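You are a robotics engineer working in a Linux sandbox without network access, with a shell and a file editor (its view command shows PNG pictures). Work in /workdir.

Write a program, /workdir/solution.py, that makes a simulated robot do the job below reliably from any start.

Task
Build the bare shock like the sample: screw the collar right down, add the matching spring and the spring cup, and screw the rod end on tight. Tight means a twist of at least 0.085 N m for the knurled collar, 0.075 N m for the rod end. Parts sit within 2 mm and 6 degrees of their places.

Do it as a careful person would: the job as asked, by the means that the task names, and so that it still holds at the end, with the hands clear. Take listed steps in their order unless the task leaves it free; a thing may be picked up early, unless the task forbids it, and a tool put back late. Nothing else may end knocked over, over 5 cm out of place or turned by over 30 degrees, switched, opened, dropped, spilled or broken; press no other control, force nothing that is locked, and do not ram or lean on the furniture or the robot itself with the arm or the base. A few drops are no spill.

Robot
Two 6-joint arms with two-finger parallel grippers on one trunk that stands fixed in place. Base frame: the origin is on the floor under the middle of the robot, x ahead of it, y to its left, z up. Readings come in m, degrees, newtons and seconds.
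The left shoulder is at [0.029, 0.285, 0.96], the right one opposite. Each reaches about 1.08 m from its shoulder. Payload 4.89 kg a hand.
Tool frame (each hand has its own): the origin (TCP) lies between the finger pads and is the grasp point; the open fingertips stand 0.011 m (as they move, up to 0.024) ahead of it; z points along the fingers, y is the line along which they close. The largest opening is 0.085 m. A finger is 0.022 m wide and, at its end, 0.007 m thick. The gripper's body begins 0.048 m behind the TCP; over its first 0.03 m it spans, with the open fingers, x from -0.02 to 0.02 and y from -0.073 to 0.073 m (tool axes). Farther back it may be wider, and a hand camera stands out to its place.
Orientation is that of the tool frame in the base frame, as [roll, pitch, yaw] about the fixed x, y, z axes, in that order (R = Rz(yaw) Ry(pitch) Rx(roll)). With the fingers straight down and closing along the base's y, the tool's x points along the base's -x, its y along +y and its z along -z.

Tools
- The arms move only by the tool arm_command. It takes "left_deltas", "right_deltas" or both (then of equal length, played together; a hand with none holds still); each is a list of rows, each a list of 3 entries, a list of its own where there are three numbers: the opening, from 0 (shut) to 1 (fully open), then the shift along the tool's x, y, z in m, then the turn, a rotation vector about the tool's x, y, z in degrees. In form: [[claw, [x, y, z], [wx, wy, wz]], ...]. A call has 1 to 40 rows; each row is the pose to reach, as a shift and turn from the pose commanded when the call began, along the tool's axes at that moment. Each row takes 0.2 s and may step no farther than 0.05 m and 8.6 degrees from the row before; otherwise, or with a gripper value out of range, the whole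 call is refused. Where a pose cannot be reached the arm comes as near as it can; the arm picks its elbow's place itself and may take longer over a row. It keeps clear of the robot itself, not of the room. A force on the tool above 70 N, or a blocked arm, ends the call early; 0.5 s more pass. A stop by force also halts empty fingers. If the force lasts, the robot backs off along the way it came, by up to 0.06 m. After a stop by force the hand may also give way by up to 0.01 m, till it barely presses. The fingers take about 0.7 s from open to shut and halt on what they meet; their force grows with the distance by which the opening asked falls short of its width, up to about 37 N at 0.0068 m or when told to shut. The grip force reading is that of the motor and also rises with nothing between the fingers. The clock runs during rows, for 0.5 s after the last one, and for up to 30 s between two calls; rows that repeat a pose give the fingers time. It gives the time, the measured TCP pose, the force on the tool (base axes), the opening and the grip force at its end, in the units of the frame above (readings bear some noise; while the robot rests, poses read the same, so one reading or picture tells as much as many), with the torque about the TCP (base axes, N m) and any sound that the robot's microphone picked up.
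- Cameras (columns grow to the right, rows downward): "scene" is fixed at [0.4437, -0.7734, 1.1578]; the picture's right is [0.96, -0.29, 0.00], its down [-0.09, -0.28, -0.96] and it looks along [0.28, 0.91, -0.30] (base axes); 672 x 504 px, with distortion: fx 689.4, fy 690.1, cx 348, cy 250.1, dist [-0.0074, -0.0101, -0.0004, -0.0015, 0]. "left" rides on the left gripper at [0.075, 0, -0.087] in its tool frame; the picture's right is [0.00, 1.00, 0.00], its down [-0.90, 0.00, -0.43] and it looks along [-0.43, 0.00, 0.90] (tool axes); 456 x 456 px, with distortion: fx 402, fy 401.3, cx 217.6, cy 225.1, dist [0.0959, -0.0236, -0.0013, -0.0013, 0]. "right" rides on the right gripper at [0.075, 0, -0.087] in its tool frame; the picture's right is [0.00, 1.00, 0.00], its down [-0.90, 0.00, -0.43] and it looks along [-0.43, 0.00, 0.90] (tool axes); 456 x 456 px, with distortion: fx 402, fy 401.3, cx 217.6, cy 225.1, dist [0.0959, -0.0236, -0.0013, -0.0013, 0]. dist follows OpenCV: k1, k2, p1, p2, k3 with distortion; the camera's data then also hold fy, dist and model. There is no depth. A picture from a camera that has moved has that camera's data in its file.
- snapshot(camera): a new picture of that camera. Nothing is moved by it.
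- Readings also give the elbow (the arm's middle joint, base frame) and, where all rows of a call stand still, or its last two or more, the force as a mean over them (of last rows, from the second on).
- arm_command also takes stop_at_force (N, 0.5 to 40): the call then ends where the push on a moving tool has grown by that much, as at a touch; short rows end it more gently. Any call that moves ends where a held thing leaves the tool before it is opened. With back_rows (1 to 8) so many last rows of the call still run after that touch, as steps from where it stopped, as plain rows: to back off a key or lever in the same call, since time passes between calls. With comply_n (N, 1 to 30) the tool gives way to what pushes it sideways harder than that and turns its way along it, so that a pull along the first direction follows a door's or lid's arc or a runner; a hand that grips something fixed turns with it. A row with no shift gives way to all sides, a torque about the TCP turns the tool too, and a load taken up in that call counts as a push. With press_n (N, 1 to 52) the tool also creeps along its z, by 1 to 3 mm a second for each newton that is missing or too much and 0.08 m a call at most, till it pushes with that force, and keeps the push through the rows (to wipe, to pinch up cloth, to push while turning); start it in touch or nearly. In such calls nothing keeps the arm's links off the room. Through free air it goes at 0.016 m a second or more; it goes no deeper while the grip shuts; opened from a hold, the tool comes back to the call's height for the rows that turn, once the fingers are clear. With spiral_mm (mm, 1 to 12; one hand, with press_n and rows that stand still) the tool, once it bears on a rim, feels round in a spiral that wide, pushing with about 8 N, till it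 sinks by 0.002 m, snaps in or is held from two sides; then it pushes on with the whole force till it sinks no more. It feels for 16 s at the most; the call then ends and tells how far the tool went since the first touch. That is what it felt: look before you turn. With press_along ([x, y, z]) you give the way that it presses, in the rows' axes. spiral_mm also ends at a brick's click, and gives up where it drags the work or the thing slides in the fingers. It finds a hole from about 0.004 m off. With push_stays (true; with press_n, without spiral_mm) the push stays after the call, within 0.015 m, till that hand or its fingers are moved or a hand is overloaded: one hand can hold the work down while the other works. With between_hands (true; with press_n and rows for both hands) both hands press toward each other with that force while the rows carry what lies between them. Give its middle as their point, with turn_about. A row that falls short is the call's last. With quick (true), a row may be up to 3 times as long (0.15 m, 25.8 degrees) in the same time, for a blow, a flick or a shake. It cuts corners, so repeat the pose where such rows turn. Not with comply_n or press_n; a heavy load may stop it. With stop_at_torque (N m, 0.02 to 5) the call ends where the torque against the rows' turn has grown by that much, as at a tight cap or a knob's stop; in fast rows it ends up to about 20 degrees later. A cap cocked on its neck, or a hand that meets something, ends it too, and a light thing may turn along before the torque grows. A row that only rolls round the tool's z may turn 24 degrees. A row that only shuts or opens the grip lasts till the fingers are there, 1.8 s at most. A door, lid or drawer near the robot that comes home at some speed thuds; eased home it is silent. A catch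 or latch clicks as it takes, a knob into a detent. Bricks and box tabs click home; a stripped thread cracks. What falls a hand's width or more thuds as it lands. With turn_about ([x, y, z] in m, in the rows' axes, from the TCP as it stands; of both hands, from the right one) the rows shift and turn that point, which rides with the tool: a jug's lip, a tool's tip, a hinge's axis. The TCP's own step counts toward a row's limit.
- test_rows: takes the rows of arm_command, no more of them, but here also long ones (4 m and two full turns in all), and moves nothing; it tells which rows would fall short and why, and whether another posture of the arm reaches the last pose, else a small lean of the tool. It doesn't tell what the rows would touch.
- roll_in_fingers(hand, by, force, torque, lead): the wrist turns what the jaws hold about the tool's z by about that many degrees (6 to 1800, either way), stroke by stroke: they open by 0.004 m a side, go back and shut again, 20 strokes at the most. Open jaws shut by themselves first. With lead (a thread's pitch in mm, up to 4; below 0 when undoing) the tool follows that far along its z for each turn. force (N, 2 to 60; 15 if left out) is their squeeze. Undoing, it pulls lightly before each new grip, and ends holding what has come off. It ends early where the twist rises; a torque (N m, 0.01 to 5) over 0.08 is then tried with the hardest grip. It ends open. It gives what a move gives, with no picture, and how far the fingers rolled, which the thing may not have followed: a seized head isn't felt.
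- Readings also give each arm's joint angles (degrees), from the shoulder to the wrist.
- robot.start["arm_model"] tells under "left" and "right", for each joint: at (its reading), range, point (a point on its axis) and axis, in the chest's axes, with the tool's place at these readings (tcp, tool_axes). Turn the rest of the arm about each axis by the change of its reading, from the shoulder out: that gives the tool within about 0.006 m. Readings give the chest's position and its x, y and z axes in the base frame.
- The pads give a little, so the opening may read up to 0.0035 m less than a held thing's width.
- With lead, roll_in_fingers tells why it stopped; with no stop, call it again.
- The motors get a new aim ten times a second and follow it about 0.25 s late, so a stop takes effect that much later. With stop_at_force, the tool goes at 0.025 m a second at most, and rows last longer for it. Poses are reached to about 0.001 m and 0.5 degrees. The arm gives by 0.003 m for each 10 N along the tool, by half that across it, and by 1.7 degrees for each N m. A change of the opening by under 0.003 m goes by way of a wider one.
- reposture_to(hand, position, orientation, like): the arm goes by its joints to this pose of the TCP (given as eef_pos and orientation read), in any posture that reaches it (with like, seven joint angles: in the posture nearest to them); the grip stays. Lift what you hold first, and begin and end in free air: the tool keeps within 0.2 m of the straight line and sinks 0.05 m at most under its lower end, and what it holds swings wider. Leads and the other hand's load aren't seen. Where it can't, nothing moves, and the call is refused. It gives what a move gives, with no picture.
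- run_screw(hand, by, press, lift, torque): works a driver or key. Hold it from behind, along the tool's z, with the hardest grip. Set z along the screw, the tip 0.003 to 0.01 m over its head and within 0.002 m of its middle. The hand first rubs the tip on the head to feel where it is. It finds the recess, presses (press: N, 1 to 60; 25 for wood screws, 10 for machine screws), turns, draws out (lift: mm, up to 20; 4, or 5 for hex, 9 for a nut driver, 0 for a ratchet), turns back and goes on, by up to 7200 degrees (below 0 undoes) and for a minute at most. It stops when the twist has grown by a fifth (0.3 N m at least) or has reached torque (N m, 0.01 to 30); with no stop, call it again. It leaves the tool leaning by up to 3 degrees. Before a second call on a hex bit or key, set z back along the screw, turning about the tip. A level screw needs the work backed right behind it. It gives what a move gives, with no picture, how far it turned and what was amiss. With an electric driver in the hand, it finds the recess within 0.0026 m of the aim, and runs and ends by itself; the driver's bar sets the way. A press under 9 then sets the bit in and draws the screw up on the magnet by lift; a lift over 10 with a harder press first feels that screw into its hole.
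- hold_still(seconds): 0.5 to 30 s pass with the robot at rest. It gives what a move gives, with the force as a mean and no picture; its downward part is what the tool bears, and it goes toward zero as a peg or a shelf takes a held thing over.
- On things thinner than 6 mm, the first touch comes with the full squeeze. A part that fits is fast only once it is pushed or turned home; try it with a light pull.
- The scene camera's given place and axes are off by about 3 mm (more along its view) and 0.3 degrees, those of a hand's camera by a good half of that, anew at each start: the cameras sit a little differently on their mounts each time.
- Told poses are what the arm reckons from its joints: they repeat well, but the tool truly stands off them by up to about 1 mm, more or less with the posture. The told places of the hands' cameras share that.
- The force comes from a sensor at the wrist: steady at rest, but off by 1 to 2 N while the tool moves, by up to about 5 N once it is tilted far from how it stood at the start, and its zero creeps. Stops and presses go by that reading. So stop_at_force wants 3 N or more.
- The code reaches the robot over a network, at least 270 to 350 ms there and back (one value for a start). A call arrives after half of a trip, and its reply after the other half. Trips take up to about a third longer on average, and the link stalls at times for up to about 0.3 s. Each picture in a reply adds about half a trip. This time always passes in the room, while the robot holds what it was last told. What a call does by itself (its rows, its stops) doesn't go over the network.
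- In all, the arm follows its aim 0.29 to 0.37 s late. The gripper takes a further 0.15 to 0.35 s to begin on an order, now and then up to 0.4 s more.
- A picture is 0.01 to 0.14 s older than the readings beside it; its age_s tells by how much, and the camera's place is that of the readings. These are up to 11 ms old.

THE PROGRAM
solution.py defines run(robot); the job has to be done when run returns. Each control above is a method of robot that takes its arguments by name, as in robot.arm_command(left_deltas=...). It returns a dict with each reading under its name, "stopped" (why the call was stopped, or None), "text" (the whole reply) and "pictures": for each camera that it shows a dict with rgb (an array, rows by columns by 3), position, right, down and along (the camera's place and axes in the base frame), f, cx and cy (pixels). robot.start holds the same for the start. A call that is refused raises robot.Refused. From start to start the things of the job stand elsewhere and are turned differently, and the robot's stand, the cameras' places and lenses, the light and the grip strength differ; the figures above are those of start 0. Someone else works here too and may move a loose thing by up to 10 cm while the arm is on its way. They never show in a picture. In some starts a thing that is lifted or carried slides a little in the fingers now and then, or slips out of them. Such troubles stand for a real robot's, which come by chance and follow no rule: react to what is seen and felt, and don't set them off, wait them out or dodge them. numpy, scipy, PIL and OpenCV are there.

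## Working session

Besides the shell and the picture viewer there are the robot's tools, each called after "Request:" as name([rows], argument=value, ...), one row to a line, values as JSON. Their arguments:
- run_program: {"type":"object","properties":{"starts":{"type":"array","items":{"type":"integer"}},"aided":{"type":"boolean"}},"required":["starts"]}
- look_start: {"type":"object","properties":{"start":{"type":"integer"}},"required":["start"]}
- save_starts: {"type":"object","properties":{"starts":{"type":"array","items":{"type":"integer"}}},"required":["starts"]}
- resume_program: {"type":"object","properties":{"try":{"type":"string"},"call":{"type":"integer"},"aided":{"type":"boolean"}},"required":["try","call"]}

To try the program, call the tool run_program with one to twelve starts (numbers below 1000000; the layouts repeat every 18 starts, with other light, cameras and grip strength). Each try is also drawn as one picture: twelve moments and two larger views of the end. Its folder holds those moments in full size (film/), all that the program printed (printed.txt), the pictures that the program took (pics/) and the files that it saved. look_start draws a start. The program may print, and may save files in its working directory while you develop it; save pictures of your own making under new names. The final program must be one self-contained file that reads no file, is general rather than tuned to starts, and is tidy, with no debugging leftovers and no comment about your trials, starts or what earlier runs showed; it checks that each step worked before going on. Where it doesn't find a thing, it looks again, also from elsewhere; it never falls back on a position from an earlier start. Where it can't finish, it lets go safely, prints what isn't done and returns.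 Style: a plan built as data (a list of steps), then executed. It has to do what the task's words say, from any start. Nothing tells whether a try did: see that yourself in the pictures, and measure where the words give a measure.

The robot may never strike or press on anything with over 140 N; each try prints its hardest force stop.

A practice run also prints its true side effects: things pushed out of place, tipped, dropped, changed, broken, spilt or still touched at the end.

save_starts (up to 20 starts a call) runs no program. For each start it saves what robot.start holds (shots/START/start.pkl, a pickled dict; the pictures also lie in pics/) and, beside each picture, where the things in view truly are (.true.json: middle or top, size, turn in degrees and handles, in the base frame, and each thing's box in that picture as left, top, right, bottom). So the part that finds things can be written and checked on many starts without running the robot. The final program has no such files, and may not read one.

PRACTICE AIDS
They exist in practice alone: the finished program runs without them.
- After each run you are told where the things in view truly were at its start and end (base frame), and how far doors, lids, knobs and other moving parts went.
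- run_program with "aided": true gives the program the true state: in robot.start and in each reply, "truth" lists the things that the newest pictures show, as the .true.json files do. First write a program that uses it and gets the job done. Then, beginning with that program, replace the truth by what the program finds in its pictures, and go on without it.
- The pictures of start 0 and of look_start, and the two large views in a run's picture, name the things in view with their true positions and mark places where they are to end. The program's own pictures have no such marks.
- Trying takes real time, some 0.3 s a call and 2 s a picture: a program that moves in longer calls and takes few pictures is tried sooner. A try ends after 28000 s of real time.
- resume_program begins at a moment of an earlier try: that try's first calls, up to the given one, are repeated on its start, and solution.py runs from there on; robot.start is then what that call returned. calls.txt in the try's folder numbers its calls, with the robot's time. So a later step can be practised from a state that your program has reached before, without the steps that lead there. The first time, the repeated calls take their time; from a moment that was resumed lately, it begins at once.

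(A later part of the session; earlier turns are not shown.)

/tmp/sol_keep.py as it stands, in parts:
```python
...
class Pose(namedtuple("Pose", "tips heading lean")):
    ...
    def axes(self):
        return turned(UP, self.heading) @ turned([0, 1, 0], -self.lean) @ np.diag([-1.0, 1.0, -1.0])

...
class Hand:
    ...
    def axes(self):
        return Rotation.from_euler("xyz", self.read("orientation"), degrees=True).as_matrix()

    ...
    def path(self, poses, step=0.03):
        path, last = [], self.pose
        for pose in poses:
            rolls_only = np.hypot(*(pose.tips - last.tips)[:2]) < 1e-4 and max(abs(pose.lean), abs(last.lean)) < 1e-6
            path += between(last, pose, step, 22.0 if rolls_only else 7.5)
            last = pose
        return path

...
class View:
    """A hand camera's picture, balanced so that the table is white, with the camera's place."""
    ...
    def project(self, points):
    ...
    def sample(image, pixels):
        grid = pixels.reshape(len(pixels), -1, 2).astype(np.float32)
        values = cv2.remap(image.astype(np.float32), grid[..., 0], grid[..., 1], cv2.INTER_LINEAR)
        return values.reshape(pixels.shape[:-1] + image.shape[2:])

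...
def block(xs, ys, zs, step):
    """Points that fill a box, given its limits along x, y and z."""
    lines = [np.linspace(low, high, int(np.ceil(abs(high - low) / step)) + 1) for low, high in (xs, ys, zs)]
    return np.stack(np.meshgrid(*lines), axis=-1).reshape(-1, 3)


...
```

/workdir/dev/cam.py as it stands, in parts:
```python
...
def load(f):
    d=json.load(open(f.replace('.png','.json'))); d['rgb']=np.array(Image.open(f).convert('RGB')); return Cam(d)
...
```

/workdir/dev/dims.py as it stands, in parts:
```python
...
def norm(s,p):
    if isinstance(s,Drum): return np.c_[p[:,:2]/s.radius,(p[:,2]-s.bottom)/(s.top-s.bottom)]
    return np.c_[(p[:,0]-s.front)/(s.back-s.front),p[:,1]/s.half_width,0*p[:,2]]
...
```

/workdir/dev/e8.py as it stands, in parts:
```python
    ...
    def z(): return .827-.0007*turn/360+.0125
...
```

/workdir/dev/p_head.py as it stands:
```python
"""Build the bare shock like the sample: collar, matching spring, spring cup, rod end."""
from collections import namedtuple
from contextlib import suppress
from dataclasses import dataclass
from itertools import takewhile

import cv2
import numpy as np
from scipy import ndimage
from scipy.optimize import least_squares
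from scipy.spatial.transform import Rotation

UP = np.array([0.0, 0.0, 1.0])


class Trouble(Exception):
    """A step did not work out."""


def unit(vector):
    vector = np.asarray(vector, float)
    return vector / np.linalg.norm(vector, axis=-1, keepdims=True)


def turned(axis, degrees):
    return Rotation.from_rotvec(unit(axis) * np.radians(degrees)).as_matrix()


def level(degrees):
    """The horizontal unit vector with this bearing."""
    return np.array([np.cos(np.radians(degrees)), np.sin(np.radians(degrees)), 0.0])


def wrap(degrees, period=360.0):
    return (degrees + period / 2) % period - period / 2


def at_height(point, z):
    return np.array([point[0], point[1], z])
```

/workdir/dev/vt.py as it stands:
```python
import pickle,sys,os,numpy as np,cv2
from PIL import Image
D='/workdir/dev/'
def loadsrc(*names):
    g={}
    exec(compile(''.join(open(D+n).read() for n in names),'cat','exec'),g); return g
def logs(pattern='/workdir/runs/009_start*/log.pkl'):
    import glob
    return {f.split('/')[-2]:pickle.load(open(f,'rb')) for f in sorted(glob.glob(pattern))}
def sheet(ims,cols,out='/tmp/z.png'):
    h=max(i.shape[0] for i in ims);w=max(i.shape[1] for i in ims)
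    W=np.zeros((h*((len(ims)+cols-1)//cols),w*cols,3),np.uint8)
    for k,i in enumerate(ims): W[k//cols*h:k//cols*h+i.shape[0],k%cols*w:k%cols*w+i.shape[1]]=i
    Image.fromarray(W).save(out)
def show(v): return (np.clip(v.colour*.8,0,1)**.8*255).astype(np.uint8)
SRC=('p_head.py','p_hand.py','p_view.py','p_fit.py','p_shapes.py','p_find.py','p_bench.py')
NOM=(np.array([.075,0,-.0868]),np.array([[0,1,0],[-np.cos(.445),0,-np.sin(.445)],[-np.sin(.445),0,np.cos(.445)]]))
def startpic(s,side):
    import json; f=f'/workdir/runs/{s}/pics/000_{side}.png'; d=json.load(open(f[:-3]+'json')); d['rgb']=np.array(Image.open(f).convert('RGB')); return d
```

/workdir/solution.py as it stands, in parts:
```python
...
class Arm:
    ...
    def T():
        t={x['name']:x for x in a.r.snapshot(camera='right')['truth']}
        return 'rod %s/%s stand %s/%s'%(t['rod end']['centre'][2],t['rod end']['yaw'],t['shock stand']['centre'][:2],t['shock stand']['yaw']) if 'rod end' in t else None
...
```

```bash
cd /workdir && cp /tmp/sol_keep.py solution.py
cat > /tmp/a.py <<'E'
import sys; sys.path.insert(0,'/workdir/dev')
from vt import *
N={'collar':'knurled collar','spring':'blue coil spring','spring cup':'spring cup','rod end':'rod end'}
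for k,L in {**logs(),**logs('/workdir/runs/010_start*/log.pkl')}.items():
    out=[]
    for i,p in enumerate(L):
        tcp,A,w=p['hand']; tips=tcp+.024*A[:,2]; T=p['truth']
        if isinstance(T,list): T={t['name']:t for t in T}
        for n in N.values():
            if n in T and w<.03 and np.linalg.norm(np.array(T[n]['centre'])-tips)<.02:
                d=(np.array(T[n]['centre'])-tips)@A*1000
                out.append('%d %s %s t%s'%(i,n[:8],np.round(d).astype(int).tolist(),T[n]['tilt']))
    print(k,' | '.join(out))
E
python3 /tmp/a.py; grep -il "left the tool\|slid" runs/*/printed.txt runs/*/trace.txt
```

```text
009_start20 8 spring c [1, 0, -1] t1 | 9 spring c [1, 1, -1] t1 | 11 rod end [-1, 0, -3] t0 | 12 rod end [-1, 0, -3] t0
009_start21 8 spring c [0, 1, -1] t0 | 9 spring c [0, 1, -1] t0 | 11 rod end [0, 1, -4] t0
009_start23 8 spring c [0, 0, -1] t0 | 9 spring c [0, 0, -1] t0 | 11 rod end [0, 0, -3] t1 | 12 rod end [0, 0, -2] t1
009_start24 8 spring c [1, 1, 0] t0 | 9 spring c [0, 1, -1] t0 | 11 rod end [0, 0, -3] t0 | 12 rod end [0, 0, -3] t0
009_start27 8 spring c [0, 0, 0] t1 | 9 spring c [0, 0, -1] t1 | 11 rod end [0, 0, -3] t0 | 12 rod end [0, 0, -3] t0
009_start29 8 spring c [1, 1, -1] t0 | 9 spring c [1, 1, -2] t0 | 11 rod end [1, 0, -1] t0 | 12 rod end [1, 0, -1] t0
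009_start31 8 spring c [0, 0, -1] t0 | 9 spring c [0, 0, -1] t0 | 11 rod end [-1, 0, -3] t0 | 12 rod end [-1, 0, -3] t0
009_start33 8 spring c [0, 0, -1] t1 | 9 spring c [0, 0, -1] t1 | 11 rod end [-1, 0, -3] t1 | 12 rod end [-1, 0, -3] t1
010_start40 7 knurled  [0, 0, -2] t0 | 8 knurled  [0, 0, -2] t0 | 9 knurled  [-1, 1, -1] t0 | 10 knurled  [0, 1, -2] t0
010_start42 6 knurled  [0, 0, -2] t0 | 7 knurled  [0, 0, -2] t0 | 8 knurled  [0, 0, -2] t0 | 9 knurled  [0, 0, -1] t0 | 14 blue coi [-1, 1, -2] t0 | 15 blue coi [-1, 1, -2] t0 | 16 blue coi [0, -1, -2] t0 | 17 blue coi [0, 0, -2] t0 | 20 spring c [-1, 0, 0] t0 | 21 spring c [0, 0, 0] t0 | 24 spring c [0, 0, 0] t0 | 25 spring c [0, 0, -1] t0 | 26 spring c [0, 0, -1] t1 | 27 spring c [0, 0, -1] t1 | 32 rod end [-1, 0, -5] t0 | 33 rod end [-1, 0, -4] t0 | 34 rod end [-2, 0, -5] t0 | 35 rod end [-2, 0, -4] t0
010_start43 6 knurled  [-1, 0, -1] t0 | 7 knurled  [0, 0, -1] t0 | 8 knurled  [0, 0, -1] t1 | 9 knurled  [-1, 0, -1] t1
runs/010_start42/printed.txt
runs/010_start42/trace.txt
```

```bash
cd /workdir && sed -n '9,24p' runs/010_start40/trace.txt | cut -c1-200; ls runs/010_start40/film | head -20; python3 - <<'E'
import sys; sys.path.insert(0,'/workdir/dev')
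from vt import *
L=pickle.load(open('runs/010_start40/log.pkl','rb'))
sheet([p['rgb'] for p in L[2:8]],3)
for n,t in L[2]['truth'].items(): print(n,t['centre'],t.get('size'),t['yaw'])
for n,t in L[3]['truth'].items(): print(n,t['centre'],t.get('size'),t['yaw'])
E
```

```text
9 PIC#3 look<search<survey blue coi=[0.783, 0.086, 0.756]/-70.0/0 spring c=[0.765, 0.01, 0.745]/-160.0/0 knurled =[0.91, -0.046, 0.744]/-60.0/0 rod end=[0.81, -0.034, 0.752]/144.0/0 shock st=[0.876, 0
10 t22 r move<travel<look_at_stand tips 0.8760 0.0712 0.8655 hd 30.8 ln 12.1 w 0.0600 F [-0.3, 0.1, -1.0] tw -0.007  
11 PIC#4 look<look_at_stand<look_at_part blue coi=[0.783, 0.086, 0.756]/-70.0/0 spring c=[0.765, 0.01, 0.745]/-160.0/0 knurled =[0.91, -0.046, 0.744]/-60.0/0 rod end=[0.81, -0.034, 0.752]/144.0/0 shoc
12 t26 r move<travel<look_at_part tips 0.9115 -0.0468 0.7957 hd 53.7 ln 12.2 w 0.0360 F [-0.2, 0.5, -0.7] tw 0.010  
13 PIC#5 look<look_at_part<take blue coi=[0.783, 0.086, 0.756]/-70.0/0 spring c=[0.765, 0.01, 0.745]/-160.0/0 knurled =[0.91, -0.046, 0.744]/-60.0/0 rod end=[0.81, -0.034, 0.752]/144.0/0 shock st=[0.8
14 t28 r move<take<put_on tips 0.9112 -0.0457 0.7855 hd 53.7 ln 12.2 w 0.0360 F [0.0, -0.5, -0.4] tw -0.004  
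15 t31 r feel<take<put_on tips 0.9099 -0.0459 0.7603 hd 53.7 ln 11.7 w 0.0360 F [-1.9, 3.0, -0.9] tw 0.023 {'stop_at_force': 6} stopped in row 8 (right hand): the force on the tool changed by as much 
## put the collar on: the fingers met something above the collar
16 t32 r grip<let_go tips 0.9093 -0.0456 0.7606 hd 53.9 ln 11.8 w 0.0396 F [-2.3, 6.1, -2.2] tw 0.120  
17 t35 r move<rise<let_go tips 0.9112 -0.0477 0.8670 hd 53.7 ln 12.1 w 0.0399 F [0.0, 0.1, -1.4] tw -0.002  
18 t40 r move<travel<look_at_part tips 0.9101 -0.0466 0.7954 hd -36.3 ln 12.1 w 0.0360 F [0.1, 0.4, -0.8] tw 0.002  
19 PIC#6 look<look_at_part<take blue coi=[0.783, 0.086, 0.756]/-70.0/0 spring c=[0.765, 0.01, 0.745]/-160.0/0 knurled =[0.91, -0.046, 0.744]/-60.0/0 rod end=[0.81, -0.034, 0.752]/144.0/0 shock st=[0.8
20 t42 r move<take<put_on tips 0.9103 -0.0465 0.7855 hd -36.3 ln 12.1 w 0.0360 F [0.2, 0.5, -0.9] tw 0.007  
21 t44 r feel<take<put_on tips 0.9102 -0.0466 0.7423 hd -36.3 ln 12.1 w 0.0360 F [0.3, 0.1, -0.2] tw 0.009 {'stop_at_force': 6} 
22 t47 r grip<take<put_on tips 0.9102 -0.0465 0.7423 hd -36.3 ln 11.6 w 0.0248 F [-0.4, 0.2, -0.7] tw 0.008  
23 PIC#7 look<take<put_on blue coi=[0.783, 0.086, 0.756]/-70.0/0 spring c=[0.765, 0.01, 0.745]/-160.0/0 knurled =[0.91, -0.046, 0.744]/-60.0/0 rod end=[0.81, -0.034, 0.752]/144.0/0 shock st=[0.876, 0.
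00_0s.png
01_26s.png
02_45s.png
03_63s.png
04_82s.png
05_104s.png
06_127s.png
07_151s.png
08_177s.png
09_208s.png
10_246s.png
11_287s.png
blue coil spring [0.783, 0.086, 0.756] [0.02, 0.02, 0.032] -70.0
spring cup [0.765, 0.01, 0.745] [0.023, 0.023, 0.011] -160.0
knurled collar [0.91, -0.046, 0.744] [0.025, 0.025, 0.008] -60.0
rod end [0.81, -0.034, 0.752] [0.013, 0.011, 0.024] 144.0
yellow coil spring [0.787, 0.158, 0.756] [0.02, 0.02, 0.032] -20.0
shock stand [0.876, 0.07, 0.785] [0.09, 0.064, 0.09] -90.0
sample shock [0.876, 0.205, 0.794] [0.09, 0.064, 0.107] -90.0Traceback (most recent call last):
  File "<stdin>", line 5, in <module>
KeyError: 'yaw'
```

View /tmp/z.png

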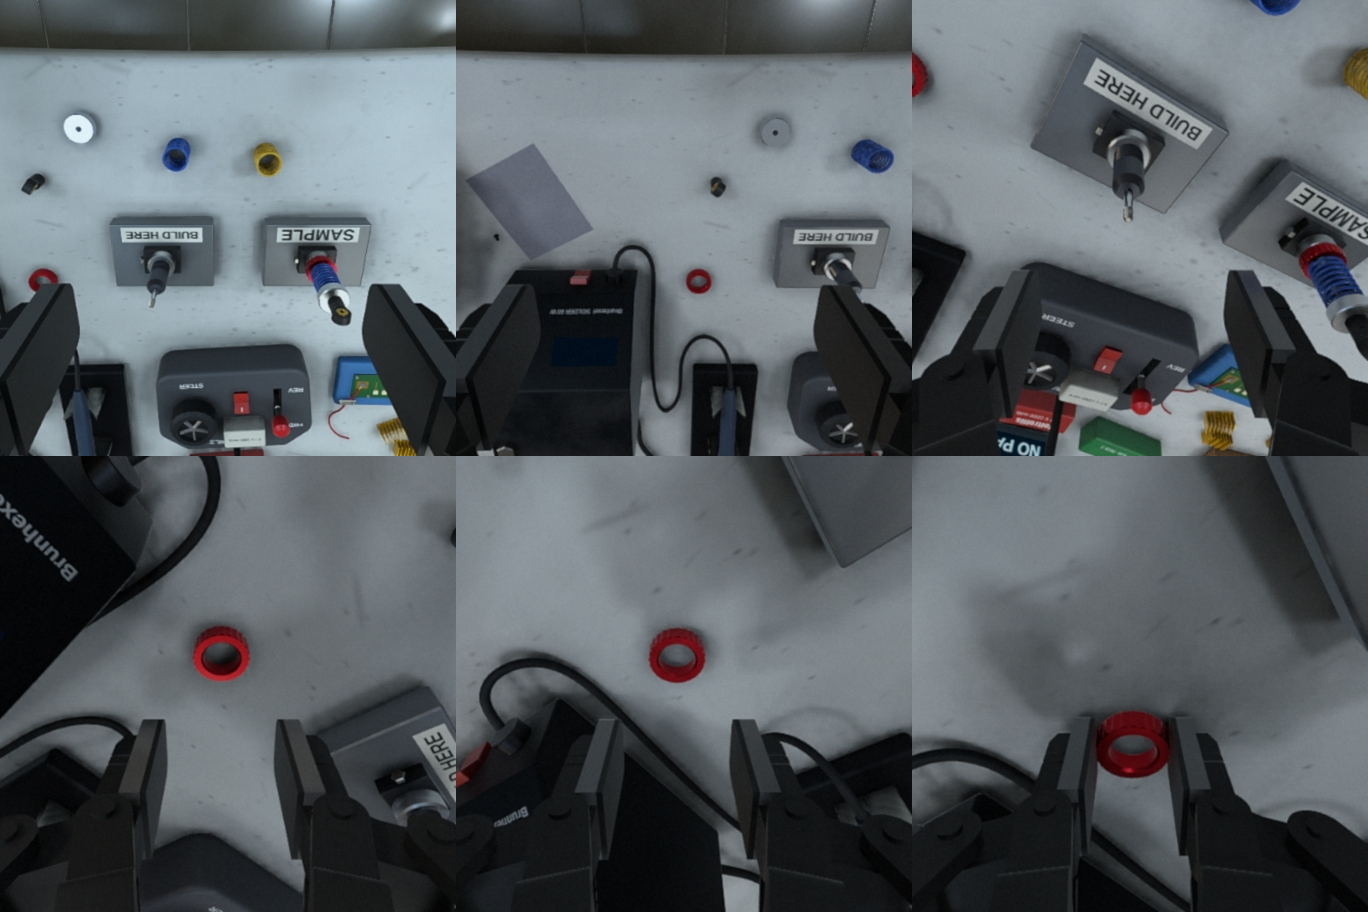

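```bash
cd /workdir && cat > /tmp/a.py <<'E'
import sys,time; sys.path.insert(0,'/workdir/dev')
from vt import *
g=loadsrc(*SRC); globals().update(g)
L=pickle.load(open('runs/010_start40/log.pkl','rb'))
for n,t in {**L[2]['truth'],**L[3]['truth']}.items():
    if 'size' in t and t['centre'][0]>.9: print(n,t['centre'],t.get('size'),t.get('yaw'))
C=.005
vox=block((.6,1.15),(-.35,.35),(.005,.125),C); 
shape=(len(np.unique(vox[:,1])),len(np.unique(vox[:,0])),-1); vox=vox.reshape(*shape,3)[:,:,::2]+UP*.74
dark=np.zeros(vox.shape[:3],bool); free=dark.copy(); ims=[]
for p in L[2:7]:
    v=View(p,p['mount'],*p['hand']); t0=time.time()
    tone=cv2.erode(v.tone*(np.linalg.norm(v.tint,axis=2)<.17),np.ones((5,5)))
    px=v.project(vox); t=v.sample(tone,px); s=v.sample(v.clear,px)>.99
    s&=((vox-v.eye)@v.axes[2]>.04)
    dark|=s&(t<.35); free|=s&(t>.45)
    occ=dark&~free; h=(occ*(vox[...,2]-.74)).max(axis=2); print(time.time()-t0)
    im=cv2.applyColorMap((h/.125*255).astype(np.uint8),cv2.COLORMAP_JET)[...,::-1].transpose(1,0,2).copy(); im[(h==0).T]=255
    im[int((.91-.6)/C),int((-.046+.35)/C)]=(255,0,255)
    ims.append(cv2.resize(im,None,fx=3,fy=3,interpolation=0))
sheet(ims,3)
E
python3 /tmp/a.py
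```

```text
knurled collar [0.91, -0.046, 0.744] [0.025, 0.025, 0.008] -60.0
transmitter battery [1.063, 0.145, 0.786] [0.041, 0.023, 0.016] -86.0
radio transmitter [1.057, 0.136, 0.788] [0.159, 0.128, 0.097] -86.0
soldering station [1.017, -0.2, 0.794] [0.191, 0.258, 0.108] -90.0
0.030038833618164062
0.028152942657470703
0.02091360092163086
0.026099205017089844
0.02175116539001465
```

View /tmp/z.png

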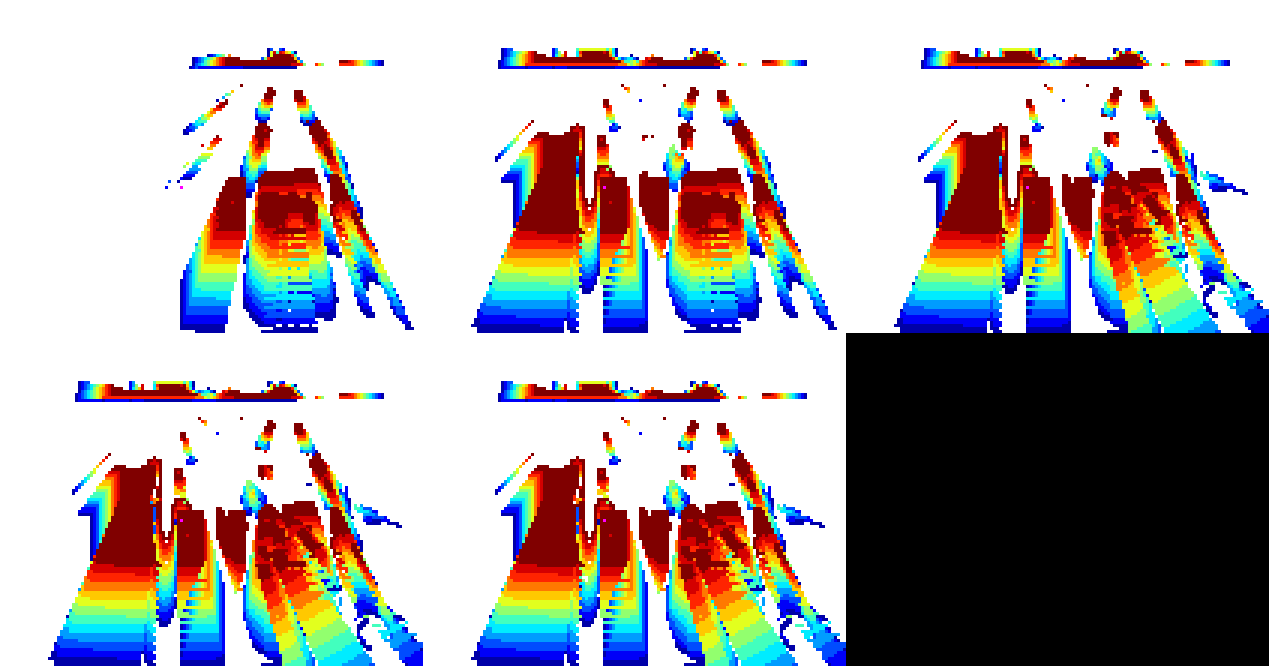

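```bash
cd /workdir && python3 - <<'E'
from PIL import Image
a=Image.open('runs/010_start40/film/01_26s.png'); print(a.size)
b=Image.open('runs/010_start40/pics/000_scene.png'); print(b.size)
W=Image.new('RGB',(1400,620)); w,h=a.size
W.paste(a.resize((700,int(700*h/w))),(0,0)); W.paste(b.crop((380,200,672,460)).resize((700,620),Image.LANCZOS),(700,0)); W.save('/tmp/z.png')
E
```

```text
(640, 400)
(672, 504)
```

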